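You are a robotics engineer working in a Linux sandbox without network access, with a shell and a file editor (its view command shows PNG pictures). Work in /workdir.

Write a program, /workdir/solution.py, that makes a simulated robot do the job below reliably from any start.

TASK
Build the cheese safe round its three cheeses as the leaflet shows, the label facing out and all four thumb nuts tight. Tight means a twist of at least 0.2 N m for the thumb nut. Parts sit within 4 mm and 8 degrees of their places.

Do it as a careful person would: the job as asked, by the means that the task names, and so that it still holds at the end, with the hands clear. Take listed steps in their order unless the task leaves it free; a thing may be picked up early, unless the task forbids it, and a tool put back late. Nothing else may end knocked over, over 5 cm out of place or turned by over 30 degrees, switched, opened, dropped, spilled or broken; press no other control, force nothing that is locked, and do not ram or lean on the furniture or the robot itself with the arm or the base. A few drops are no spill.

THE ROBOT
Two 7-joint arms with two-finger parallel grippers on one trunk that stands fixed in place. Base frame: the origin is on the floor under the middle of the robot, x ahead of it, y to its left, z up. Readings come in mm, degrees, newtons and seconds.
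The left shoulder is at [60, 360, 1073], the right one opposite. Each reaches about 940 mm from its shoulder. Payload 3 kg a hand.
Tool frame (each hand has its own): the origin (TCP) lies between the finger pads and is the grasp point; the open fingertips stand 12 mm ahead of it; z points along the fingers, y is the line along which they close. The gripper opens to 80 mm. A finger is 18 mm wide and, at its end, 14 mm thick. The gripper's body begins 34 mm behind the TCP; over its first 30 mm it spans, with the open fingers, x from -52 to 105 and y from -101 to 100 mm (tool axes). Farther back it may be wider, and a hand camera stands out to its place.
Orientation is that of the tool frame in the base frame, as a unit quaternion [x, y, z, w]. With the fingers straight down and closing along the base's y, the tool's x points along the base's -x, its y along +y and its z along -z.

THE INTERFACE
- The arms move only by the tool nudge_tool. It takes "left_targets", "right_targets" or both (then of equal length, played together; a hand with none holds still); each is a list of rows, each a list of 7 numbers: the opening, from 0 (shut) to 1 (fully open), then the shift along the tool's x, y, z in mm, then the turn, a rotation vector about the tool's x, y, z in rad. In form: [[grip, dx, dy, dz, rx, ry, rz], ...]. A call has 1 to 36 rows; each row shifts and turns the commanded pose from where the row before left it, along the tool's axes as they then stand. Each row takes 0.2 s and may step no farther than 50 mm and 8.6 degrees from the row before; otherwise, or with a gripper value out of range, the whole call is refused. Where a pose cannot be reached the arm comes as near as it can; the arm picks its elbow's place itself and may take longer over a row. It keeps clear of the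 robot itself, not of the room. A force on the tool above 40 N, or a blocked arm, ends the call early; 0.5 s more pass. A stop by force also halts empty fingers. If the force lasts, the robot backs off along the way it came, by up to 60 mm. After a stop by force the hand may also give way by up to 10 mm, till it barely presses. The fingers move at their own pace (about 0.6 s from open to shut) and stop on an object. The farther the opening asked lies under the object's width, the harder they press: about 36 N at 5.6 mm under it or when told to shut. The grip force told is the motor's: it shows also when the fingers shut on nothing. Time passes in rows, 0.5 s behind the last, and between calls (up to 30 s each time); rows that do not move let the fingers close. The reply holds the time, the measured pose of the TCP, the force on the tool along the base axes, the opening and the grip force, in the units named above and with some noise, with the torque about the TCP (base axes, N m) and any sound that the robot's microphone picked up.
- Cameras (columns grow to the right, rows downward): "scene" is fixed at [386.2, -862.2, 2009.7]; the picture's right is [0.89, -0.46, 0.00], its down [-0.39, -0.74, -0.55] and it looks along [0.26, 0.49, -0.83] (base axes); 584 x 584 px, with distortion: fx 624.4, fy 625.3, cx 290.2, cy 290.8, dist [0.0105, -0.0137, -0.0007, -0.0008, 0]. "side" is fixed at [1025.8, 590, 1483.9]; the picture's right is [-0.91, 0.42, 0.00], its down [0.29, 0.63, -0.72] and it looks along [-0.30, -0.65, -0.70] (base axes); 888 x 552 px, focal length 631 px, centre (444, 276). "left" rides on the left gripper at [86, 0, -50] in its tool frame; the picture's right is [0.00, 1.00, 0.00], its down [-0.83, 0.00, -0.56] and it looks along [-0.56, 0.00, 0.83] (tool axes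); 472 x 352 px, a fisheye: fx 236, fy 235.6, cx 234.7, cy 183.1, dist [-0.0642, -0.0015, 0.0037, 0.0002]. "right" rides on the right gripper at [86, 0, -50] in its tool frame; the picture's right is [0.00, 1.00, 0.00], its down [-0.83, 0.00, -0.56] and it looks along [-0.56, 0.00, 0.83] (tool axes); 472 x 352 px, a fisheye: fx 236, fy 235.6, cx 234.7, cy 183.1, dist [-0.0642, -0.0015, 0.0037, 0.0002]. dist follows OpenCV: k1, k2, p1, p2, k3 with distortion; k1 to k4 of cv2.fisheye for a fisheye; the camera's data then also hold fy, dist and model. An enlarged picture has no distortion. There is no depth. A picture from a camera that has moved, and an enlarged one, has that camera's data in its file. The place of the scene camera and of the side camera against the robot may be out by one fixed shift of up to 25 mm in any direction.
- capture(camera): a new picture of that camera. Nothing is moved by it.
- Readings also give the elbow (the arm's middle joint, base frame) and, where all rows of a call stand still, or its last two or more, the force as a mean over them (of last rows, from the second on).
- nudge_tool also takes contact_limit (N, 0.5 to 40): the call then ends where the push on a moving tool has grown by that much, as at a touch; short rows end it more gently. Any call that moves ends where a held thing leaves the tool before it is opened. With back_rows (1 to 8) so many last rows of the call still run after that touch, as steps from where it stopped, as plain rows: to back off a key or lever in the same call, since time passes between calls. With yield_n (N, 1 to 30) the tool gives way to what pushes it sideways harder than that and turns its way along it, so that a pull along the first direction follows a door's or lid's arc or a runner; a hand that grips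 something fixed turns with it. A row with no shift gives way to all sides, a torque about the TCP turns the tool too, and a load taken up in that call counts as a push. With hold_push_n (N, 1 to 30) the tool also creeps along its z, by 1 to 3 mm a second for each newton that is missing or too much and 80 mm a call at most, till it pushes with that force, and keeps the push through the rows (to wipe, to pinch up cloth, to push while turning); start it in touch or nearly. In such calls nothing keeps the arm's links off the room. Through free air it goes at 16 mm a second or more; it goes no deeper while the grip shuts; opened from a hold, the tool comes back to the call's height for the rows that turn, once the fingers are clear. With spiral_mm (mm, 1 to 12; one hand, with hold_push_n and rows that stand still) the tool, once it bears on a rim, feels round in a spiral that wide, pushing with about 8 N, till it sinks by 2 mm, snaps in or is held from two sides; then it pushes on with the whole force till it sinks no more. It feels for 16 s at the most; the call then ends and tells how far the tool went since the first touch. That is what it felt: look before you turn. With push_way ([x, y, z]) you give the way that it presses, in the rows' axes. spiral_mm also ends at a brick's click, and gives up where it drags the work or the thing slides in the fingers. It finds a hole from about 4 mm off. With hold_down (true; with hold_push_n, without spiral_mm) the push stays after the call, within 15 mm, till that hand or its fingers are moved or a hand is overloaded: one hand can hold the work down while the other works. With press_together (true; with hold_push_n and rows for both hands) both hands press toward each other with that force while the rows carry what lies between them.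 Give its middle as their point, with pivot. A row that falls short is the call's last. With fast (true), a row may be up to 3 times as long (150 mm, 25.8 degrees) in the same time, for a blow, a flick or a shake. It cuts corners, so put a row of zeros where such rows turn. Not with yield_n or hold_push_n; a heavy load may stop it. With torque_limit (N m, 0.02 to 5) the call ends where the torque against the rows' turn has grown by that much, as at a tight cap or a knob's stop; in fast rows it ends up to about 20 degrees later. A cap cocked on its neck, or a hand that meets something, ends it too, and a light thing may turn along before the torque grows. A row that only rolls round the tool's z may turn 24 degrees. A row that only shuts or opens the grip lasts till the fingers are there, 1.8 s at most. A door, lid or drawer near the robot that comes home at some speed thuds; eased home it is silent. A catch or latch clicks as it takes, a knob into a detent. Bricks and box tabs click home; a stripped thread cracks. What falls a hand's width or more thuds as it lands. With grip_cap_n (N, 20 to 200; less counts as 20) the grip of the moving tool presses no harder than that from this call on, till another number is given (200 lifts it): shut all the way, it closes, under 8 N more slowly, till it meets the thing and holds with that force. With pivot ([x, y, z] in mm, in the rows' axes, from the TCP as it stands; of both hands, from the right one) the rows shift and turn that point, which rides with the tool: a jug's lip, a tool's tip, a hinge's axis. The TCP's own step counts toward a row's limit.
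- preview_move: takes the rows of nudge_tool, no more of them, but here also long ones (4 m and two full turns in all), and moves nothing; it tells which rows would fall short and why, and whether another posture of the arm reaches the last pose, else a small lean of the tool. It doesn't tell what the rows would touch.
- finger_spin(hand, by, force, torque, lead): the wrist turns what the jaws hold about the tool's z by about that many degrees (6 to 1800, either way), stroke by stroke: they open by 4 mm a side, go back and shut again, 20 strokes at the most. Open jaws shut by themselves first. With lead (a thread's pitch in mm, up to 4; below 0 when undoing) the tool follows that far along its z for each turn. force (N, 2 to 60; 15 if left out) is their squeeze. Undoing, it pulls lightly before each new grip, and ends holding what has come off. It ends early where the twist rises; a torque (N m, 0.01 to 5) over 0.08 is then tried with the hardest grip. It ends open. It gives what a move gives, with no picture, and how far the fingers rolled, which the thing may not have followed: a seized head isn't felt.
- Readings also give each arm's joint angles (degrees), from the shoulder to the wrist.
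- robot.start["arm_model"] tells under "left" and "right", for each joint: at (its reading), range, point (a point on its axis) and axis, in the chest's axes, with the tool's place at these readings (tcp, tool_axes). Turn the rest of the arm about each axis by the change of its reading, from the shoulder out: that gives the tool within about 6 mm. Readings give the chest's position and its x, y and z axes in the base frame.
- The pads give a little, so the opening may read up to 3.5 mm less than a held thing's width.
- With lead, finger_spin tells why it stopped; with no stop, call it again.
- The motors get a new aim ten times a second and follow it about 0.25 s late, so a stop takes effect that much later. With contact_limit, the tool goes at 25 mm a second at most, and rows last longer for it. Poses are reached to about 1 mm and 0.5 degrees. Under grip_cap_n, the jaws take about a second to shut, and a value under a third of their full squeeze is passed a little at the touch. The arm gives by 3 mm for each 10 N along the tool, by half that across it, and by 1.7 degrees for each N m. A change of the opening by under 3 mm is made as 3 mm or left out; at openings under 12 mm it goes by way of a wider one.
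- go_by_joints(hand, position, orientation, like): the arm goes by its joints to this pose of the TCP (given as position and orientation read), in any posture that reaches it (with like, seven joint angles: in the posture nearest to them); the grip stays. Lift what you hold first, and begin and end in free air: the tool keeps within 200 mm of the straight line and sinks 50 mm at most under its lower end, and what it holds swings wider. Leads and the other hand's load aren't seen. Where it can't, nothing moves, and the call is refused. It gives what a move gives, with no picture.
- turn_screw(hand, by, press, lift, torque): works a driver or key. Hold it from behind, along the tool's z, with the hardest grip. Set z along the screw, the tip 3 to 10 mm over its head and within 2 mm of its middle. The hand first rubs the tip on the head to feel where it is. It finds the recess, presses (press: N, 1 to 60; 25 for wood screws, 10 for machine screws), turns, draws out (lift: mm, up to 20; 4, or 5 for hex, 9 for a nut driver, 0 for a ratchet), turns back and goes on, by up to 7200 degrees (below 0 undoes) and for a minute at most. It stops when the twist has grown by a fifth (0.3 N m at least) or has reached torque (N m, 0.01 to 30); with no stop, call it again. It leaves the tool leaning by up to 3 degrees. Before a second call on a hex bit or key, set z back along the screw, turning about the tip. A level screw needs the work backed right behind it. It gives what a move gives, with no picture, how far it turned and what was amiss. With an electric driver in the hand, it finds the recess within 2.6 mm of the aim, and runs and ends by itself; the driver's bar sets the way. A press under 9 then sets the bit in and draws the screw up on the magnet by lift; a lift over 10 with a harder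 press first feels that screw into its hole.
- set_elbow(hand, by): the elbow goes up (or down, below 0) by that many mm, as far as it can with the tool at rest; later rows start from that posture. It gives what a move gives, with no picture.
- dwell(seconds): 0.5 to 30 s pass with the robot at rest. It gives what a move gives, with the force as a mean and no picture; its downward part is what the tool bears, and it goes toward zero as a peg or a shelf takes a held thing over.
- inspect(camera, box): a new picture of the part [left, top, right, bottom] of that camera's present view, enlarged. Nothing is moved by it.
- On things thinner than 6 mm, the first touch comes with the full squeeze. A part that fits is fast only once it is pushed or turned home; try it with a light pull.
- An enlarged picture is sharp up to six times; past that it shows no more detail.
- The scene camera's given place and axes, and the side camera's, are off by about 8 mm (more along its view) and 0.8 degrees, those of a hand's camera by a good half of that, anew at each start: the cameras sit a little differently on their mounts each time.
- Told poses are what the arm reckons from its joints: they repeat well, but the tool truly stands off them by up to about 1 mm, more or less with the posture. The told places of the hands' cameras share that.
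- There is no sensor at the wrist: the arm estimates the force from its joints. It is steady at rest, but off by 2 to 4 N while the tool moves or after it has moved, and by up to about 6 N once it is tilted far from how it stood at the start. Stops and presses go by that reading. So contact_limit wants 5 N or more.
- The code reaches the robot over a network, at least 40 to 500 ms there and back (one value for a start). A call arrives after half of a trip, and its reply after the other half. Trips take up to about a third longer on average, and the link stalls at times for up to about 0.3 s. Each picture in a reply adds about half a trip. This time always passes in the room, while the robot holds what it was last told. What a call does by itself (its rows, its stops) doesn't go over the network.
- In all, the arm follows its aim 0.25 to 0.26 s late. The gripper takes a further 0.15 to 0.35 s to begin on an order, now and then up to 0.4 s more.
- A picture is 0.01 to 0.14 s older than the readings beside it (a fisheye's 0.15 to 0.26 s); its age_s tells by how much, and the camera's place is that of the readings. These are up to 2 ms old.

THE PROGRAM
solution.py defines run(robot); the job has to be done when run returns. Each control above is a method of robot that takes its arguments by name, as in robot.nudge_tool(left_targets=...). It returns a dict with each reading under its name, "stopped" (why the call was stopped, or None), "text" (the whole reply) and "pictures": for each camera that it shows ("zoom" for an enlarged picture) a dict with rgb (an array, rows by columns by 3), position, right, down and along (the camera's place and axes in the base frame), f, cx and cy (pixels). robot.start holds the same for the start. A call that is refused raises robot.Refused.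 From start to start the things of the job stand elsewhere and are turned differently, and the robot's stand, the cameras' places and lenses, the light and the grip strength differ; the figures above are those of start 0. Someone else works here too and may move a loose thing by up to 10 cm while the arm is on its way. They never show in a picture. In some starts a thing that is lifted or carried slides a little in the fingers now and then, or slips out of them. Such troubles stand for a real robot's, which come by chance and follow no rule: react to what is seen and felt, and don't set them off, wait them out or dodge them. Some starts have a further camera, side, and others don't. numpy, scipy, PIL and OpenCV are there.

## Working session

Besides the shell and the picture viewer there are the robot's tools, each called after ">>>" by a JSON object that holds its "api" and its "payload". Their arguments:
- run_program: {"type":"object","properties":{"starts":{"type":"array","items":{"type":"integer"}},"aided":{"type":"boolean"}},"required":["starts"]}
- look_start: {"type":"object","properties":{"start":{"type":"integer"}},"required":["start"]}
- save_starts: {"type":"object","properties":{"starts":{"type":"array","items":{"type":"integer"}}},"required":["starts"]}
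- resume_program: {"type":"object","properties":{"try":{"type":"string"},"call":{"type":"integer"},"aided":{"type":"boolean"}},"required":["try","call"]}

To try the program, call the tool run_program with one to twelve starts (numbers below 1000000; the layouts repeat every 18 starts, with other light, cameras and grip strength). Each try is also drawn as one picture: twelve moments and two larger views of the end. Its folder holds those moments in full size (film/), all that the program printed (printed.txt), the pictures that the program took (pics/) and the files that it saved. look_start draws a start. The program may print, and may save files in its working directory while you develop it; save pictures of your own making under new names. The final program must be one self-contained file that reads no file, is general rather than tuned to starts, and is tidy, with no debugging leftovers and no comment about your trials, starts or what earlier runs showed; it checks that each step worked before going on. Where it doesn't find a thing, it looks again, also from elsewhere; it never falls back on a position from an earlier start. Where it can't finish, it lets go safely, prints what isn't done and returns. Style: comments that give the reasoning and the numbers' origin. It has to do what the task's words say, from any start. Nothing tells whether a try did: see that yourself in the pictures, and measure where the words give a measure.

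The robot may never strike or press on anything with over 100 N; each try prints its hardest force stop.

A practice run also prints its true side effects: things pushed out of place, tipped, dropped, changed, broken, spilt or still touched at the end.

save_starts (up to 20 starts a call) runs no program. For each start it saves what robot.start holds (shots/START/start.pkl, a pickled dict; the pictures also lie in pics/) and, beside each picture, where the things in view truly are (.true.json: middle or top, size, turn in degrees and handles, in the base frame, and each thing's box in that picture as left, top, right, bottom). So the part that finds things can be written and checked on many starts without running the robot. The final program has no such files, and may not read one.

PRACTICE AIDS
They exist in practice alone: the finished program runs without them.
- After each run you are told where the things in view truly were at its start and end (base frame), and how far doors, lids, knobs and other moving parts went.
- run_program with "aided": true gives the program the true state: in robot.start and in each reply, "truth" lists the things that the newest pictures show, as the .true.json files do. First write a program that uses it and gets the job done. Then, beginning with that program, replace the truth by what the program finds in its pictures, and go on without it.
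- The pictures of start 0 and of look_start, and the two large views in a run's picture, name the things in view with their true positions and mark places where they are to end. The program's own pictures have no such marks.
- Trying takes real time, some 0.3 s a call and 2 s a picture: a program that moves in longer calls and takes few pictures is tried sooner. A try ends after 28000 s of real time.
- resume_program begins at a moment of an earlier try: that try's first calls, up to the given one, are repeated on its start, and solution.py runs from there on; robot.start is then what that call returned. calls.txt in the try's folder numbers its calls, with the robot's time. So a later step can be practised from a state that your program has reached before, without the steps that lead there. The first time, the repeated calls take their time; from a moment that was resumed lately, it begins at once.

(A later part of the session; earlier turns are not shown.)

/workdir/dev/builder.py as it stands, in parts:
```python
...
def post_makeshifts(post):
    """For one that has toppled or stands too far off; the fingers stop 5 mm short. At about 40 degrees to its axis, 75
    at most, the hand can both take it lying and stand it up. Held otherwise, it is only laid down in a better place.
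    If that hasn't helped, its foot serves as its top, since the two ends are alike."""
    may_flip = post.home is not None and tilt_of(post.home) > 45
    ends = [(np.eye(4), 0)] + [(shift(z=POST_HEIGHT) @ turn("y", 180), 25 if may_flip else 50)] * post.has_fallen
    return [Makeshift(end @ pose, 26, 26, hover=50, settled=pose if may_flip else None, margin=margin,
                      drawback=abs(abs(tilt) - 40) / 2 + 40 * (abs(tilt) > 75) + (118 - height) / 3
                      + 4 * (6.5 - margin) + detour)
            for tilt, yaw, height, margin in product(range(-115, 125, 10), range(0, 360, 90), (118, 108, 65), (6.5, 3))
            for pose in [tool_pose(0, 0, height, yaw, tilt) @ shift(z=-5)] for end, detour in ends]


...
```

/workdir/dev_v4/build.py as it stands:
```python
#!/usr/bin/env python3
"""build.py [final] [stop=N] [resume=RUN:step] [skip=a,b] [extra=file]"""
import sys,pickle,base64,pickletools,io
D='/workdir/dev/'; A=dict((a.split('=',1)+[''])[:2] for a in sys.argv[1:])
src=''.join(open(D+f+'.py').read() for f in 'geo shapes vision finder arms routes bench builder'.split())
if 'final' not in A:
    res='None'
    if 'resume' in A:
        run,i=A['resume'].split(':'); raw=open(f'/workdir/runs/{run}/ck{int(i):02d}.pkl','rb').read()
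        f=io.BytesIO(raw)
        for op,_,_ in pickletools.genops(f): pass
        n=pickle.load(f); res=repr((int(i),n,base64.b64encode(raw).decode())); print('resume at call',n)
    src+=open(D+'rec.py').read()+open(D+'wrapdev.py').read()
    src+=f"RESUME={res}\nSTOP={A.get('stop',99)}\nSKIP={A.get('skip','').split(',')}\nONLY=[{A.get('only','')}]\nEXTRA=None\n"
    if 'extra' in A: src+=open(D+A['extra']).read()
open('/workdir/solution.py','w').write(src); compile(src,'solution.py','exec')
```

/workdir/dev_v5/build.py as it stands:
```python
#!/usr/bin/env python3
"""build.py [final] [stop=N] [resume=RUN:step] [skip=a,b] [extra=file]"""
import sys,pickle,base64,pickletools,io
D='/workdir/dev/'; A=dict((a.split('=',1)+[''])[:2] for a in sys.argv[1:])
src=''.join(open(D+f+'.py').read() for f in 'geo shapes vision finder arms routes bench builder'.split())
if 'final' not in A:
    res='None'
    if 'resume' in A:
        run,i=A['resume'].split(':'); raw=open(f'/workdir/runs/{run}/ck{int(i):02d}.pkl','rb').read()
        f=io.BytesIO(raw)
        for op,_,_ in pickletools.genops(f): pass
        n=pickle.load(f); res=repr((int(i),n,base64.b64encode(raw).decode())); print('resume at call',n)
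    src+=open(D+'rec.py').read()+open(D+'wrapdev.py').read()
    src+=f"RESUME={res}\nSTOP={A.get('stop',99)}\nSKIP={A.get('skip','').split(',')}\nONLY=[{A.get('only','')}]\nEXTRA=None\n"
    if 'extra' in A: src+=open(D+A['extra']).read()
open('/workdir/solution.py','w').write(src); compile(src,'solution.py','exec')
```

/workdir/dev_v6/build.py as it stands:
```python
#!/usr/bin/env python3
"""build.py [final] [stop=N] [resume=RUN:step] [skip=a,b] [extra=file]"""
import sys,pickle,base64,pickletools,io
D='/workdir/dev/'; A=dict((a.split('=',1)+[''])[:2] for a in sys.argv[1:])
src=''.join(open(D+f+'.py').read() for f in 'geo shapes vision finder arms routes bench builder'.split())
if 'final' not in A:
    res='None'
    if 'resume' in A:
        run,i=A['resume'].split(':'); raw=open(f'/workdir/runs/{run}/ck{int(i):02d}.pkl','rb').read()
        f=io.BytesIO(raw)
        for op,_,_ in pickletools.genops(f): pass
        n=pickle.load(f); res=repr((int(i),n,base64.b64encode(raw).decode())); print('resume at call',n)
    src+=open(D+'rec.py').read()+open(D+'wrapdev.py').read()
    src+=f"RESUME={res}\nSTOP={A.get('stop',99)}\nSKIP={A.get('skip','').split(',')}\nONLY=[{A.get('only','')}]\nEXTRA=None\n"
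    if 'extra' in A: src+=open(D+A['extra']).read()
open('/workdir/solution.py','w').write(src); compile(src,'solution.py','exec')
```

```bash
cd /workdir; cat /tmp/pm.sh; cat dev/fakeall.sh dev/fsum.sh; sed -n 1,200p dev/fake.py
```

```text
cd /workdir; python3 dev/build.py stop=12 "skip=goat cheese,ashed cheese,washed cheese"; cat >> solution.py <<'E'
_co9=Bench.close_on
def _c9(s,arm,part,grip):
    if grip.is_makeshift and part.kind=='post': _print0('\n  search GRIP',arm.name,'z %.0f'%grip.pose[2,3],'tilt %.0f'%tilt_of(grip.pose@turn('x',180)),'FLIP' if not np.allclose(grip.pose,grip.settled) else '')
    return _co9(s,arm,part,grip)
Bench.close_on=_c9
E
timeout 570 bash dev/fakeall.sh $1 drop=post p=0.03 n=1; for s in $(seq 0 17); do echo "$s: $(grep -oE "FAILED.{0,90}|sim [0-9]*|cpu [0-9]*" /tmp/f$s.txt | tr '\n' ' ') $(grep -E "GRIP|tilt 0 t" /tmp/f$s.txt | sed -E 's/  search GRIP (.)[a-z]* z/\1/; s/tilt //; s/.*search post.*/UP;/' | tr '\n' ' ')"; done
#!/bin/bash
# fakeall.sh offset args...
o=$1; shift; cd /workdir/dev
for s in 0 1 2 3 4 5 6 7 8; do python3 fake.py $((s+o)) "$@" > /tmp/f$s.txt 2>&1; done & for s in 9 10 11 12 13 14 15 16 17; do python3 fake.py $((s+o)) "$@" > /tmp/f$s.txt 2>&1; done; wait
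for s in $(seq 0 17); do echo "== $s" $(grep -oE "FAILED.{0,90}|sim [0-9]*|cpu [0-9]*" /tmp/f$s.txt | head -3) "|" $(grep -E "^  search" /tmp/f$s.txt | sed -E 's/  search //; s/panel//; s/ t [0-9]+//; s/\. / /g; s/ +/ /g' | head -${1:-5} | tr '\n' ';'); grep -oE "!! .*|Starting.*" /tmp/f$s.txt | grep -v "None.*base\|left the tool\|right roof 25" | sed 's/Starting the step again//' | cut -c1-100| head -${2:-3}; done
#!/usr/bin/env python3
"""Kinematic smoke test of solution.py (dev build): blank pictures, fits pretend to succeed."""
import sys,os,pickle,copy,json,glob,time
import numpy as np
from scipy.spatial.transform import Rotation as R
S=int(sys.argv[1]); os.makedirs('/tmp/fake_start%d'%S,exist_ok=True); os.chdir('/tmp/fake_start%d'%S); S%=18
G={'__name__':'sol'}; 
import types; M=types.ModuleType('sol'); sys.modules['sol']=M; G=M.__dict__
exec(compile(open('/workdir/solution.py').read(),'solution.py','exec'),G)
exec(open('/workdir/dev/devtools.py').read(),G)
globals().update({k:v for k,v in G.items() if k not in('print','__name__')})
exec(open('/workdir/dev/ik.py').read())
class Fake:
    class Refused(Exception): pass
    def __init__(s):
        s.start=pickle.load(open(f'/workdir/shots/{S}/start.pkl','rb')); s.t=0
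        s.P={h:frame(s.start[h+'_position'],R.from_quat(s.start[h+'_orientation']).as_matrix()) for h in('left','right')}
        s.mount={h:inverse(s.P[h])@told_pose(s.start['pictures'][h]) for h in s.P}
        s.w={h:80. for h in s.P}; s.g={h:0 for h in s.P}; s.n=0; s.pics=0
        s.ik={h:IK(s.start['arm_model'][h]) for h in s.P}; s.q={h:s.ik[h].solve(np.radians(s.start[h+'_joint angles']),s.P[h])[0] for h in s.P}
    def rep(s,**k):
        r=dict(clock=s.t,stopped=None,text='',pictures={},truth=[dict(name=n,centre=[740,-100,750],yaw=s.n*40,foot_top_z=[740,760]) for n in ('thumb nut','grooved post','goat cheese','ashed cheese','washed cheese','short gauze panel','labelled gauze panel')])
        for h,P in s.P.items():
            r.update({h+'_position':list(P[:3,3]),h+'_orientation':list(R.from_matrix(P[:3,:3]).as_quat()),h+'_gripper_width':s.w[h],h+'_grip_force':s.g[h],h+'_contact_force':[0,0,0],h+'_moment':[0,0,.01*s.g[h]],h+'_joint angles':list(np.degrees(s.q[h]))})
        r.update(k); return r
    def nudge_tool(s,left_targets=None,right_targets=None,**o):
        for h,rows in(('left',left_targets),('right',right_targets)):
            if not rows: continue
            assert 1<=len(rows)<=36
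            for r in rows:
                assert 0<=r[0]<=1 and np.linalg.norm(r[1:4])<=50 and np.degrees(np.linalg.norm(r[4:]))<=(24 if not any(r[1:6]) else 8.6),r
                s.P[h]=s.P[h]@from_step(np.array(r[1:]))
                if any(r[1:]):
                    s.q[h],e=s.ik[h].solve(s.q[h],s.P[h]); q=np.degrees(s.q[h]); JS.append((h,*q))
                    if (e>2e-3 or q[5]<6) and s.n!=WARN[0]: WARN[0]=s.n; print('  !! joints',h,'miss' if e>2e-3 else 'wrist',q.round().astype(int).tolist(),getattr(B[0],h).stance(s.P[h]).round().astype(int).tolist(),getattr(getattr(B[0],h).held,'kind',''))
                if watch(h,s.P[h],r,o): s.w[h]=0; s.g[h]=0; return s.rep(stopped='the held thing left the tool')
            w=80*rows[-1][0]; s.w[h]=w; s.g[h]=0
            if WIDTH[h] is not None:
                if w<WIDTH[h]: s.w[h]=WIDTH[h]; s.g[h]=30
                elif 'nut' not in str(getattr(B[0],h).grip and getattr(B[0],h).grip.width==25 and 'nut'): WIDTH[h]=None
            a=getattr(B[0],h)
            if a.spare_reach(s.P[h][:3,3],s.P[h][:3,2])<0: print('  !! out of reach',h,a.stance(s.P[h]))
        s.t+=.2*len(left_targets or right_targets)+.8; s.n+=1
        return s.rep()
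    def pic(s,h):
        p=dict(s.start['pictures'][h]); E=s.P[h]@s.mount[h]
        p.update(position=E[:3,3],right=E[:3,0],down=E[:3,1],along=E[:3,2]); s.t+=.5; s.pics+=1
        return p
    def capture(s,camera): return s.rep(pictures={camera:s.pic(camera)})
    def inspect(s,camera,box): return s.rep(pictures={'zoom':s.pic(camera)})
    def go_by_joints(s,hand,position,orientation,like): s.P[hand]=frame(position,R.from_quat(orientation).as_matrix()); s.q[hand]=s.ik[hand].solve(np.radians(like),s.P[hand],it=99)[0]; return s.rep()
    def preview_move(s,left_targets=None,right_targets=None):
        h='left' if left_targets else 'right'; P,q=s.P[h],s.q[h]; rows=left_targets or right_targets; assert 1<=len(rows)<=36
        for r in rows:
            for k in range(3):
                q,e=s.ik[h].solve(q,P@from_step(np.array(r[1:])*(k+1)/3))
            P=P@from_step(np.array(r[1:]))
            if e>2e-3: print('  !! preview short',h); return {h+' hand would fall short':'x','pictures':{}}
        return {'pictures':{}}
    def dwell(s,seconds): s.t+=seconds; return s.rep()
    def finger_spin(s,hand,by,**k):
        s.P[hand]=s.P[hand]@shift(z=k.get('lead',0)*by/360); s.t+=30; return s.rep(**{'fingers rolled':100})
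DROPS=[]; JS=[]; WARN=[0]; STAT={}; RNG=np.random.default_rng(int(sys.argv[1])); A=dict(a.split('=') for a in sys.argv if '=' in a); FELL=set()
def fake_search(s,part):
    others=[p for p in s.in_room() if p is not part]; k=part.kind
    if part in FELL:
        FELL.discard(part)
        for i in range(500):
            shape=TOPPLED.get(k,SHAPES[k]); att=turn('x',RNG.choice([90,-90]) if k in TOPPLED else RNG.choice([180,90]) if k=='nut' else 103 if k=='ashed cheese' else RNG.choice([180,90]) if 'cheese' in k else 0)
            yaw=yaw_of(part.pose)+RNG.normal()*15 if k in PANELS else RNG.uniform(0,360)
            off=(turn('z',yaw)@att)[:2,2]*62+RNG.normal(size=2)*(20+i) if k in PANELS else RNG.normal(size=2)*(40+i)
            g=Part(k,placed(*(part.middle[:2]+off),TABLE,yaw)@shape.resting(att),shape=shape)
            if g.middle[0]>590 and clearance(shift(0,0,3000),0,s.cloud([part]))>0 and nearest_box(apply(inverse(g.pose),s.cloud([part])),np.array([[g.shape.low,g.shape.high]]),9)>3: break
        part.pose,part.shape=g.pose,shape
    elif k=='base' or part.seat is not None: pass
    elif k in('roof','base','rack'): part.pose=placed(*part.place[:2],ground_at(part.middle,others),yaw_of(part.pose))
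    elif k not in PANELS:
        t=tilt_of(part.pose); up=part.pose[:3,2]
        if t<(11 if k=='post' else 45): part.shape=SHAPES[k]; att=np.eye(4)
        else: att=turn('z',np.degrees(np.arctan2(up[1],up[0])))@turn('y',90 if t<112 or k=='post' else 180)
        part.pose=shift(*part.middle[:2],ground_at(part.middle,others))@part.shape.resting(att)
    else: part.pose=shift(z=TABLE+3-part.middle[2])@part.pose
    print('\n  search',k,part.middle.round(),'yaw %.0f tilt %.0f'%(yaw_of(part.pose),tilt_of(part.pose)),'t',round(s.robot._r.t))
Bench.search=fake_search
def watch(h,P,r,o):
    b=B[0]; a=getattr(b,h)
    if not b.parts or np.linalg.norm(r[1:4])<6 or o: return
    if a.held and a.held.kind.split()[-1] in A.get('drop','').split(',') and WIDTH[h] and DROPS.count(a.held)<int(A.get('n',1)) and RNG.random()<float(A.get('p',.02)):
        DROPS.append(a.held)
        WIDTH[h]=None; FELL.add(a.held); return True
    if a.held:
        low=apply(P@a.held.pose,a.held.shape.hull)[:,2].min()-TABLE; t=STAT.setdefault(a.held.kind.split()[-1],np.zeros(3)); t+=np.linalg.norm(r[1:4])*np.array([1,low>40,low>100])
    if 'clear' in sys.argv and not(a.squeeze>2 and not a.held):
        c=clearance(P,a.width,b.cloud(),a.held); t=table_clearance(P,a.width,a.held)
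        if min(c,t)<2.5: print('  !! close',h,a.held and a.held.kind,round(c,1),round(t,1),a.stance(P).round(),min(b.in_room(),key=lambda p:clearance(P,a.width,apply(p.pose,p.shape.skin),a.held)).kind)
    if a.spare_reach(P[:3,3],P[:3,2])<2 or abs(a.twist(P))>152: print('  !! reach/twist',h,a.stance(P).round(),a.twist(P))
WIDTH={'left':None,'right':None}; B=[None]
_c0=Bench.close_on
def close_on(s,arm,part,grip): WIDTH[arm.name]=grip.width; return _c0(s,arm,part,grip)
Bench.close_on=close_on
f0=G['fit']
def fit_(views,freedoms,*a,**k):
    b={p:p.pose for p in freedoms}
    if 'real' in sys.argv: f0(views,freedoms,*a,**k)
    for p in b: p.pose=b[p]
    return {p:1. for p in b}
EndFace.measured_pose=lambda s:s.pose; EndFace.moved_since=lambda s,e:0; G['label_side']=lambda v,p:-1
G['fit']=fit_; G['fit_held']=lambda *a:1.
def survey(s):
    B[0]=s; s.parts=[p for p in truth_parts(S) if p.kind in SHAPES]
    for p in s.parts:
        if p.kind in('base','roof','rack') : p.pose=nearest_turn(p.pose,-90,180)
        if 'cheese' in p.kind: goat=p; p.pose=placed(*p.place,-90)
    nuts=s.all_of('nut')
    while len(s.all_of('nut'))<4:
        q=np.r_[RNG.uniform((630,-20),(730,80)),TABLE]
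        if np.linalg.norm((s.cloud()-q)[:,:2],axis=1).min()>RNG.uniform(25,50): s.parts.append(Part('nut',shift(*q)))
    ch=s.all_of(*CHEESES); d=ch[0].place-ch[1].place
    s.parts.append(Part('slate',placed(*np.mean([c.place[:2] for c in ch],0),TABLE,np.degrees(np.arctan2(d[1],d[0])))))
    s.parts+=[Part('stand',p.pose@shift(z=-8)) for p in s.all_of(*PANELS)]
    for k in A.get('move','').split(','):
        for p in s.all_of(k)[:2]:
            P0=p.pose
            for i in range(300):
                a=RNG.normal()*.6; p.pose=shift(*(100-i/4)*np.array([np.cos(a),np.sin(a)]))@P0
                if apply(p.pose,p.shape.hull)[:,0].max()<1000 and nearest_box(apply(inverse(p.pose),s.cloud([p])),np.array([[p.shape.low,p.shape.high]]),39)>20: break
            else: p.pose=P0
            print('  search moved',k,p.place.round())
    for a in s.arms: a.camera.table_tone=np.array([0,0,5.])
Builder.survey=survey
_pl0=Rig.play
def _pl(s,rows,**o):
    r=_pl0(s,rows,**o)
    if r and 'injected' in r:
        for a in rows:
            if a.held: FELL.add(a.held); WIDTH[a.name]=None
    return r
Rig.play=_pl
_sd0=Bench.stand_down
def _sd(s):
    with open('end.pkl','wb') as f: G['_Pk'](f).dump(s)
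    _sd0(s)
Bench.stand_down=_sd
r=Fake(); t=time.time(); G['run'](r); print('\nsim',r.t,'moves',r.n,'pics',r.pics,'cpu',time.time()-t)
for h in('left','right'):
    J_=np.array([j[1:] for j in JS if j[0]==h]); print('RANGE',h,J_.min(0).round().astype(int).tolist(),J_.max(0).round().astype(int).tolist())
print({k:v.round().tolist() for k,v in STAT.items()})
print(''.join(l.split('PRINT')[0][-700:] for l in open('log.txt').read().split('EXC')[1:]))
```

```bash
cd /workdir; sed -i 's/25 if may_flip else 50)\] \* post.has_fallen/50)] * post.has_fallen/' dev/builder.py; grep -n "ends = \[" dev/builder.py; time bash /tmp/pm.sh 0
```

```text
86:    ends = [(np.eye(4), 0)] + [(shift(z=POST_HEIGHT) @ turn("y", 180), 50)] * post.has_fallen
0: sim 431 cpu 79  r 66 75  UP; l 66 75  l 120 65  UP; r 11 105  r 122 45  UP; 
1: sim 396 cpu 33  r 108 95  l 121 55  UP; l 10 115  r 122 35  UP; l 122 45  UP; 
2: sim 513 cpu 93  r 12 85  r 121 55  UP; l 63 115  r 122 35  UP; l 66 75  l 120 65  UP; r 10 115  r 121 55  UP; 
3: sim 371 cpu 50  l 19 125  r 112 45  UP; l 10 115  l 121 55  UP; 
4: sim 369 cpu 48  l 66 75  UP; r 120 65  UP; r 12 85  r 120 65  UP; 
5: sim 502 cpu 42  r 67 65  r 120 65  UP; l 12 85  l 122 45  UP; r 9 125  r 121 55  UP; l 122 45  UP; 
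6: sim 308 cpu 11  r 109 75  UP; 
7: sim 517 cpu 124  l 19 125  l 10 115 FLIP UP; l 20 115  l 10 115 FLIP UP; r 65 85  r 120 65  UP; r 12 85  r 121 55  UP; 
8: sim 430 cpu 50  r 66 75  r 121 55  UP; l 120 65  UP; l 9 125  l 120 65  UP; 
9: sim 445 cpu 118  r 8 145  r 8 145 FLIP UP; r 22 85  r 121 55  UP; r 111 55  UP; 
10: FAILED post 4 Failure('the post can be neither taken nor slid where it is') sim 336 cpu 25  r 118 95  l 120 65  UP; l 122 45  UP; 
11: sim 384 cpu 37  r 120 65  UP; r 111 55  UP; r 21 105  r 10 115 FLIP UP; 
12: sim 535 cpu 109  l 63 115  r 66 75  l 111 55  UP; r 108 95  r 121 55  UP; r 67 65  l 110 65  UP; r 66 75  UP; 
13: sim 361 cpu 16  r 108 95  r 121 55  UP; l 119 75  UP; 
14: sim 501 cpu 125  l 66 75  l 110 65  UP; r 111 55  UP; r 63 115  r 121 55  UP; l 8 135  l 122 45  UP; 
15: sim 474 cpu 90  l 120 65  UP; r 118 95  l 121 55  UP; r 10 115  r 119 75  UP; r 67 65  l 121 55  UP; 
16: sim 454 cpu 39  r 118 95  r 111 55  UP; l 10 115  r 122 35  UP; r 122 45  UP; r 119 75  UP; 
17:  
real	9m30.574s
user	18m3.216s
sys	0m5.587s
```

```bash
cd /workdir; cat > /tmp/nm.sh <<'F'
cd /workdir; python3 dev/build.py
timeout 560 bash dev/fakeall.sh $1 drop=nut,cheese p=0.02 n=1; for s in $(seq 0 17); do echo "$s: $(grep -oE "FAILED.{0,90}|sim [0-9]*|cpu [0-9]*" /tmp/f$s.txt | tr '\n' ' ') $(grep -E "^  search" /tmp/f$s.txt | sed -E 's/  search //; s/ cheese//; s/\[.*tilt//; s/ t [0-9]+//' | tr '\n' ';')"; done
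F
time bash /tmp/nm.sh 0
```

```text
0: FAILED nut 4 Failure('no nut can be taken where it is') sim 1093 cpu 63  nut  180;nut  180;roof  0;nut  180;nut  180;nut  180;nut  90;nut  0;nut  90;nut  0;nut  180;
1: sim 1282 cpu 58  ashed  103;ashed  0;washed  180;washed  90;washed  0;nut  90;nut  0;nut  180;nut  90;nut  90;nut  0;
2: sim 1264 cpu 57  washed  90;washed  0;nut  180;nut  90;nut  0;nut  90;nut  0;nut  180;nut  90;nut  0;
3: FAILED washed cheese Failure('no washed cheese can be taken where it is') sim 138 cpu 13  washed  180;
4: FAILED goat cheese Failure('there is no room to put the goat cheese down') sim 90 cpu 201  goat  180;
5: sim 1427 cpu 119  goat  90;goat  0;ashed  103;ashed  0;washed  90;washed  0;nut  180;nut  90;nut  0;nut  90;nut  90;nut  0;nut  90;nut  0;
6:  
7: sim 517 cpu 124  post  90;GRIP left z 19 tilt 125 ;post  90;GRIP left z 10 tilt 115 FLIP;post  0;post  90;GRIP left z 20 tilt 115 ;post  90;GRIP left z 10 tilt 115 FLIP;post  0;post  90;GRIP right z 65 tilt 85 ;post  90;GRIP right z 120 tilt 65 ;post  0;post  90;GRIP right z 12 tilt 85 ;post  90;GRIP right z 121 tilt 55 ;post  0;
8: sim 430 cpu 50  post  90;GRIP right z 66 tilt 75 ;post  90;GRIP right z 121 tilt 55 ;post  0;post  90;GRIP left z 120 tilt 65 ;post  0;post  90;GRIP left z 9 tilt 125 ;post  90;GRIP left z 120 tilt 65 ;post  0;
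9: sim 1288 cpu 95  goat  180;goat  90;goat  0;ashed  103;ashed  0;washed  90;washed  0;nut  180;nut  90;nut  0;
10: FAILED nut 4 Failure('no nut can be taken where it is') sim 1026 cpu 25  nut  90;nut  90;nut  0;nut  90;
11: FAILED goat cheese Failure('there is no room to put the goat cheese down') sim 90 cpu 188  goat  180;
12: sim 1308 cpu 56  nut  180;nut  90;nut  0;nut  180;nut  90;nut  0;nut  90;nut  0;nut  90;nut  90;nut  90;nut  0;
13: sim 1157 cpu 32  washed  90;washed  0;nut  180;nut  90;nut  0;
14: FAILED nut 4 Failure('no nut can be taken where it is') sim 1159 cpu 93  washed  180;washed  90;washed  0;nut  180;nut  90;nut  0;nut  90;nut  0;nut  180;nut  180;nut  90;nut  0;
15: sim 1170 cpu 30  goat  90;goat  0;nut  90;nut  0;nut  180;nut  90;nut  0;
16:  
17:  
real	9m20.553s
user	8m33.515s
sys	0m3.160s
```

```bash
cd /workdir/dev; for f in geo shapes vision finder arms routes bench builder; do awk -v f=$f 'length>120{print f":"NR": "length}' $f.py; done | wc -l;  for f in geo shapes vision finder arms routes bench builder; do awk -v f=$f 'length>120{print f":"NR": "$0}' $f.py; done
```

```text
22
shapes:73:             points += [[(x + r * np.cos(angle), y + r * np.sin(angle), z) for angle in np.arange(0, 6.28, 6.28 / int(r + 2))]
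shapes:233: TOPPLED["post"] = Shape([block(13, 13, 0, POST_HEIGHT)], block_edges(13, 13, 0, POST_HEIGHT), spacing=2.5, colour="wood")
vision:376:             score = np.sqrt(np.interp([self.angle(pose, PANEL_HEIGHT), self.angle(pose, RAIL)], self.ANGLES, lines)).sum()
vision:383:         low, high = np.searchsorted(self.ANGLES, [self.angle(self.pose, RAIL) - 1.5, self.angle(self.pose, PANEL_HEIGHT) + 1.5])
vision:385:         return self.PITCH * abs(shifts[np.argmax([(earlier.slope[low:high] * np.roll(self.slope, n, 0)[low:high]).sum() for n in shifts])])
arms:170:         """Move {arm: poses} through free air, a load at 150 mm/s at most; `settle` still rows let the arms come to rest."""
bench:26: # come in line with the forearm, where the wrist flips and runs into its ends; with the elbow to the right they stay 15 degrees off it.
bench:123:         waiting = [arm for arm, other in permutations(goals, 2) if arm.side * (goals[arm][1, 3] - other.pose[1, 3]) < 300]
bench:180:                 cost = grip.drawback + 40 / max(room, 0.1) + abs(arm.twist(tool)) / 90 + 3 * arm.misses_at(way_in[0]) ** 2
bench:304:         attitudes = [tool_pose(0, 0, 0, 0, tilt) @ frame(axes=part.pose[:3, :3]) for tilt in sorted(range(-77, 78), key=abs)]
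bench:314:         """Poses for the held part, on the table or the slate, the roomiest first. The right arm reaches them too, unless
bench:315:         the part only has to keep clear of something. One that is going to lie is stood up best with its top to the right."""
builder:102:     holds = [(tool_pose(0, 0, height, level + yaw, tilt), width, max(abs(tilt - 15) - 30, 0) / 2 + (height - heights[0]) / 3)
builder:116:     spots = [*product(np.linspace(12 - half, half - 12, 7), [PANEL_HEIGHT - 8]), *product((9 - half, half - 9), (104, 88))]
builder:145:     return [[Grip(inverse(part.pose) @ tool_pose(*spot[:3, 3], yaw_of(spot) + yaw, tilt) @ shift(5 * np.sign(tilt), 0, -12),
builder:162: SIDESTEPS = [(0, 0), (0, 0), (0.7, 0.7), (-0.7, -0.7), (0.7, -0.7), (-0.7, 0.7), (1.3, 0), (-1.3, 0), (0, 1.3), (0, -1.3)]
builder:507:             elif flat := [part for part in self.loose(kind) if kind in ("roof", "rack") or part.shape is TOPPLED["post"]]:
builder:681:             if (left.reaches(tool, 25) and not left.misses_at(raised(tool, 20)) and clearance(tool, left.grip.opening, cloud, panel) > 8
builder:720:         """Returns whether a hand has a grip on it. Only the left one comes in level, with its y up and as for edge_goal."""
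builder:768:         panel = min(self.loose(kind), key=lambda part: (part.home is None, np.linalg.norm(part.place - self.left.shoulder)))
builder:806:             if not view or fit([view], {top: IN_SOCKET}, [self.base, arm.held], 4)[top] < 0.7 or gap(expected, top.pose)[0] > 5:
builder:972:         # Six turns, or eight strokes, bring it onto the roof. They are made with the lightest grip, the last with a firm one.
```

```bash
cd /workdir; for s in 0 3 4 10 11 14; do echo "=== $s"; grep -vE "^RANGE|^\{" /tmp/f$s.txt | cut -c1-260 | tail -22; done
```

```text
=== 0

  search nut [ 796. -525.  749.] yaw 180 tilt 180 t 979
19 nut 3 121; 
FAILED nut 4 Failure('no nut can be taken where it is')

sim 1093.2999999999981 moves 434 pics 129 cpu 63.932207107543945
 Traceback (most recent call last):
  File "solution.py", line 3074, in run
    b.carry_out(step)
    ~~~~~~~~~~~^^^^^^
  File "solution.py", line 2195, in carry_out
    step()
    ~~~~^^
  File "solution.py", line 2925, in set_nut
    nut = self.start_nut(rod)
  File "solution.py", line 2872, in start_nut
    nut = self.fetch("nut", nut_grips())
  File "solution.py", line 2465, in fetch
    raise Failure(f"no {kind} can be taken where it is")
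sol.Failure: no nut can be taken where it is

[639 1086] 
=== 3
0 look round 0; 1 clear the roof out of the way 21; 2 bring the base within reach 14; 3 rack 27; 4 slide the base to the work place 15; 5 goat cheese 21; 6 ashed cheese 20; Starting the step again: the held thing left the tool.

  search washed cheese [ 871. -382.  758.] yaw -157 tilt 180 t 133

FAILED washed cheese Failure('no washed cheese can be taken where it is')

sim 138.89999999999998 moves 68 pics 23 cpu 13.659546136856079
 Traceback (most recent call last):
  File "solution.py", line 3074, in run
    b.carry_out(step)
    ~~~~~~~~~~~^^^^^^
  File "solution.py", line 2195, in carry_out
    step()
    ~~~~^^
  File "solution.py", line 2576, in set_cheese
    self.fetch(kind, cheese_grips(kind))
    ~~~~~~~~~~^^^^^^^^^^^^^^^^^^^^^^^^^^
  File "solution.py", line 2465, in fetch
    raise Failure(f"no {kind} can be taken where it is")
sol.Failure: no washed cheese can be taken where it is

[89 133] 
=== 4

sim 90.40000000000002 moves 45 pics 14 cpu 201.94316053390503
un
    b.carry_out(step)
    ~~~~~~~~~~~^^^^^^
  File "solution.py", line 2195, in carry_out
    step()
    ~~~~^^
  File "solution.py", line 2576, in set_cheese
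    self.fetch(kind, cheese_grips(kind))
    ~~~~~~~~~~^^^^^^^^^^^^^^^^^^^^^^^^^^
  File "solution.py", line 2451, in fetch
    self.put_down(arm, self.halfway_spot(arm))
                       ~~~~~~~~~~~~~~~~~^^^^^
  File "solution.py", line 2443, in halfway_spot
    return self.free_spot(arm, suits=suits)
           ~~~~~~~~~~~~~~^^^^^^^^^^^^^^^^^^
  File "solution.py", line 1855, in free_spot
    raise Failure(f"there is no room to put the {arm.held.kind} down")
sol.Failure: there is no room to put the goat cheese down

[59 88] 
=== 10

  search nut [ 820. -346.  752.] yaw 154 tilt 90 t 890
19 nut 3 143; 
FAILED nut 4 Failure('no nut can be taken where it is')

sim 1026.5999999999974 moves 402 pics 126 cpu 25.237935781478882
 Traceback (most recent call last):
  File "solution.py", line 3074, in run
    b.carry_out(step)
    ~~~~~~~~~~~^^^^^^
  File "solution.py", line 2195, in carry_out
    step()
    ~~~~^^
  File "solution.py", line 2925, in set_nut
    nut = self.start_nut(rod)
  File "solution.py", line 2872, in start_nut
    nut = self.fetch("nut", nut_grips())
  File "solution.py", line 2465, in fetch
    raise Failure(f"no {kind} can be taken where it is")
sol.Failure: no nut can be taken where it is

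[554 1019] 
=== 11

sim 90.80000000000001 moves 45 pics 14 cpu 188.84593844413757
un
    b.carry_out(step)
    ~~~~~~~~~~~^^^^^^
  File "solution.py", line 2195, in carry_out
    step()
    ~~~~^^
  File "solution.py", line 2576, in set_cheese
    self.fetch(kind, cheese_grips(kind))
    ~~~~~~~~~~^^^^^^^^^^^^^^^^^^^^^^^^^^
  File "solution.py", line 2451, in fetch
    self.put_down(arm, self.halfway_spot(arm))
                       ~~~~~~~~~~~~~~~~~^^^^^
  File "solution.py", line 2443, in halfway_spot
    return self.free_spot(arm, suits=suits)
           ~~~~~~~~~~~~~~^^^^^^^^^^^^^^^^^^
  File "solution.py", line 1855, in free_spot
    raise Failure(f"there is no room to put the {arm.held.kind} down")
sol.Failure: there is no room to put the goat cheese down

[59 88] 
=== 14

  search nut [660.  90. 749.] yaw 0 tilt 0 t 1044
19 nut 3 175; 
FAILED nut 4 Failure('no nut can be taken where it is')

sim 1159.0999999999983 moves 470 pics 139 cpu 93.17542600631714
 Traceback (most recent call last):
  File "solution.py", line 3074, in run
    b.carry_out(step)
    ~~~~~~~~~~~^^^^^^
  File "solution.py", line 2195, in carry_out
    step()
    ~~~~^^
  File "solution.py", line 2925, in set_nut
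    nut = self.start_nut(rod)
  File "solution.py", line 2872, in start_nut
    nut = self.fetch("nut", nut_grips())
  File "solution.py", line 2465, in fetch
    raise Failure(f"no {kind} can be taken where it is")
sol.Failure: no nut can be taken where it is

[654 1152] 
```

```bash
cd /workdir; ls runs | tail -40; cat dev/wrapdev.py
```

```text
018_start46
018_start47
018_start48
018_start49
019_start29
019_start30
019_start38
019_start39
019_start40
019_start41
019_start42
019_start43
019_start44
019_start49
019_start50
019_start51
020_start30
020_start31
020_start33
020_start35
020_start38
020_start40
020_start43
020_start44
020_start49
020_start50
020_start51
020_start52
021_start33
021_start34
021_start35
021_start43
021_start50
021_start52
021_start53
021_start54
021_start55
021_start56
021_start57
021_start58
import os as _os
np.set_printoptions(suppress=True,precision=2,linewidth=200)
_REC=None
def _e(a,b): return to_step(inverse(a)@b)*[1,1,1,57.3,57.3,57.3]
def _p(P): return np.r_[P[:3,3],yaw_of(P),tilt_of(P)]
def _overlay(view,parts,others):
    im=view.rgb.clip(0,255).astype('u1').copy()
    for t in traces_of([view],parts,others,0.6):
        good=t.weight*(np.abs(t.linearise()[0])<np.maximum(.5*t.scale,.7))>.3
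        for q,g in zip(t.pixels,good): cv2.circle(im,(int(q[0]*16),int(q[1]*16)),9,(0,255,255) if g else (255,0,255),-1,cv2.LINE_AA,4)
    return im
_fit0=fit
def fit(views,freedoms,others=(),*a,**k):
    before={p:p.pose for p in freedoms}
    r=_fit0(views,freedoms,others,*a,**k)
    if _REC and not _QUIET and 'widths' not in k and not (len(views)==1 and a==() and k.get('reach')==0):
        for p in freedoms: _REC.note('  fit',p.kind,p.hand or '','sup %.2f'%r[p],'d',_e(before[p],p.pose),'at',to_step(inverse(before[p]@inverse(before[p]))@p.pose@turn('x',180))*[1,1,1,57.3,57.3,57.3] if p.hand else _p(p.pose))
        if views and _REC.n>_SURVEYED[0]:
            ims=[cv2.resize(_overlay(v,list(freedoms),list(dict.fromkeys([*others,*freedoms]))),(472,472)) for v in views]
            _os.makedirs('ov',exist_ok=True); cv2.imwrite(f'ov/{_REC.n:04d}_{list(freedoms)[0].kind.split()[0]}.jpg',np.hstack(ims)[...,::-1],[1,88])
    return r
_SURVEYED=[0]; _QUIET=[]
_mo0=make_out
def make_out(guess,views,others,cargo):
    _QUIET.append(1)
    try: part,sup=_mo0(guess,views,others,cargo)
    finally: _QUIET.pop()
    close=views[0].lens.get('model')!='fisheye' if views else False
    if _REC:
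        _REC.note('  make_out','close' if close else 'wide',part.kind,'sup %.2f'%sup,'middle',part.middle,'yaw %.0f tilt %.0f'%(yaw_of(part.pose),tilt_of(part.pose)),'up',part.pose[2,:3])
        if close:
            ims=[cv2.resize(_overlay(v,[part],others),(472,472)) for v in views]
            _os.makedirs('ov',exist_ok=True); cv2.imwrite(f'ov/{_REC.n:04d}_found_{part.kind.split()[0]}.jpg',np.hstack(ims)[...,::-1],[1,88])
    return part,sup
_held0=fit_held
def fit_held(view,part,sigma,others):
    p0=part.pose; r=_held0(view,part,sigma,others)
    if _REC:
        _REC.note('  hold',part.kind,'sup %.2f'%r,'d(tool)',_e(np.eye(4),part.pose@inverse(p0)),'at',_e(np.eye(4),part.pose@turn('x',180)))
        _os.makedirs('ov',exist_ok=True); cv2.imwrite(f'ov/{_REC.n:04d}_hold_{part.kind.split()[0]}.jpg',cv2.resize(_overlay(view,[part],others),(472,472))[...,::-1],[1,88])
    return r
_mp0,_ms0,_ls0=EndFace.measured_pose,EndFace.moved_since,label_side
_ei0=EndFace.__init__
def _ei(s,view,panel): _ei0(s,view,panel); s.dev=view,panel
def _mp(s):
    r=_mp0(s); view,panel=s.dev
    _REC.note('  endface foot',s.foot(),None if r is None else _e(np.eye(4),r@inverse(s.pose)),'at',None if r is None else _e(np.eye(4),r@inverse(panel.pose@inverse(s.pose)@inverse(rail_grip(panel,np.sign(r[0,0])).pose))))
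    return r
def _ms(s,e):
    r=_ms0(s,e); _REC.note('  moved %.2f'%r); return r
EndFace.__init__,EndFace.measured_pose,EndFace.moved_since=_ei,_mp,_ms
def label_side(view,panel):
    r=_ls0(view,panel); pose=view.seen_pose(panel); side=np.sign(inverse(pose)[1,3])
    red=lambda xs: view.colours(to_pixels(view.lens,apply(pose,[(x,3*side,RAIL+z) for x in xs for z in(4,7,10)]))[None])[0,:,0].mean()
    _REC.note('  label',r,'seen side',side,'ratio %.2f'%(red(range(-24,25,3))/red((-46,-42,-38,38,42,46)))); return r
_play0=Rig.play
_CAP=[2200]
def _play(s,rows,**o):
    if s.robot.clock>_CAP[0]: _CAP[0]=1e9; raise Failure('dev time cap')
    r=_play0(s,rows,**o)
    _REC.note('play',*[f'{a.name[0]}{len(q)} {a.stance(a.pose)} w{a.width} g{s.robot.last.get(a.name+"_grip_force")} F{a.force} M{np.array(s.robot.last[a.name+"_moment"])}' for a,q in rows.items()],o or '',s.robot.last.get('heard') or '')
    return r
Rig.play=_play
class _Pk(_pickle.Pickler):
    def persistent_id(s,o):
        if isinstance(o,Recorder): return 'robot'
        if isinstance(o,Shape):
            for k,v in SHAPES.items():
                if v is o: return 'shape:'+k
            for k,v in TOPPLED.items():
                if v is o: return 'topld:'+k
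        if isinstance(o,type) and globals().get(o.__name__) is o: return 'class:'+o.__name__
class _Up(_pickle.Unpickler):
    def persistent_load(s,i):
        return _REC if i=='robot' else SHAPES[i[6:]] if i[:6]=='shape:' else TOPPLED[i[6:]] if i[:6]=='topld:' else globals()[i[6:]]
def run(robot):
    global _REC
    robot=_REC=Recorder(robot); first=0
    if RESUME:
        import io,base64
        first,n0,blob=RESUME; b=_Up(io.BytesIO(base64.b64decode(blob))).load(); robot.n=n0
        if 'left_position' in robot.start:
            for a in b.arms: a.read(robot.start)
    else: b=Builder(robot)
    steps=b.steps(); import re
    S=int((re.findall(r'start(\d+)$',_os.getcwd())or[-1])[0]); skip=globals().get('SKIPS',{}).get(S,SKIP if not ONLY or S in ONLY else [])
    try:
        for i,(name,step) in enumerate(steps):
            if i<first or name in skip: continue
            if i>=STOP: break
            with open(f'ck{i:02d}.pkl','wb') as f: _Pk(f).dump(b); _pickle.dump(robot.n,f)
            robot.note('=====',i,name); t=robot.clock
            _SURVEYED[0]=10**9 if i==0 else 0
            b.carry_out(step)
            print(i,name,'%.0f'%(robot.clock-t),end='; ')
        with open(f'ck{i if i>=STOP else i+1:02d}.pkl','wb') as f: _Pk(f).dump(b); _pickle.dump(robot.n,f)
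        if EXTRA: EXTRA(b,S)
        if STOP>50: b.stand_down(); print('DONE %.0f'%robot.clock)
    except Exception as e:
        robot.note('EXC',_traceback.format_exc()); print('\nFAILED',name,repr(e))
        b.stand_down()
_print0=print
def print(*a,**k):
    _print0(*a,**k)
    if _REC and 'end' not in k and 'file' not in k: _REC.note('PRINT',*a)
```

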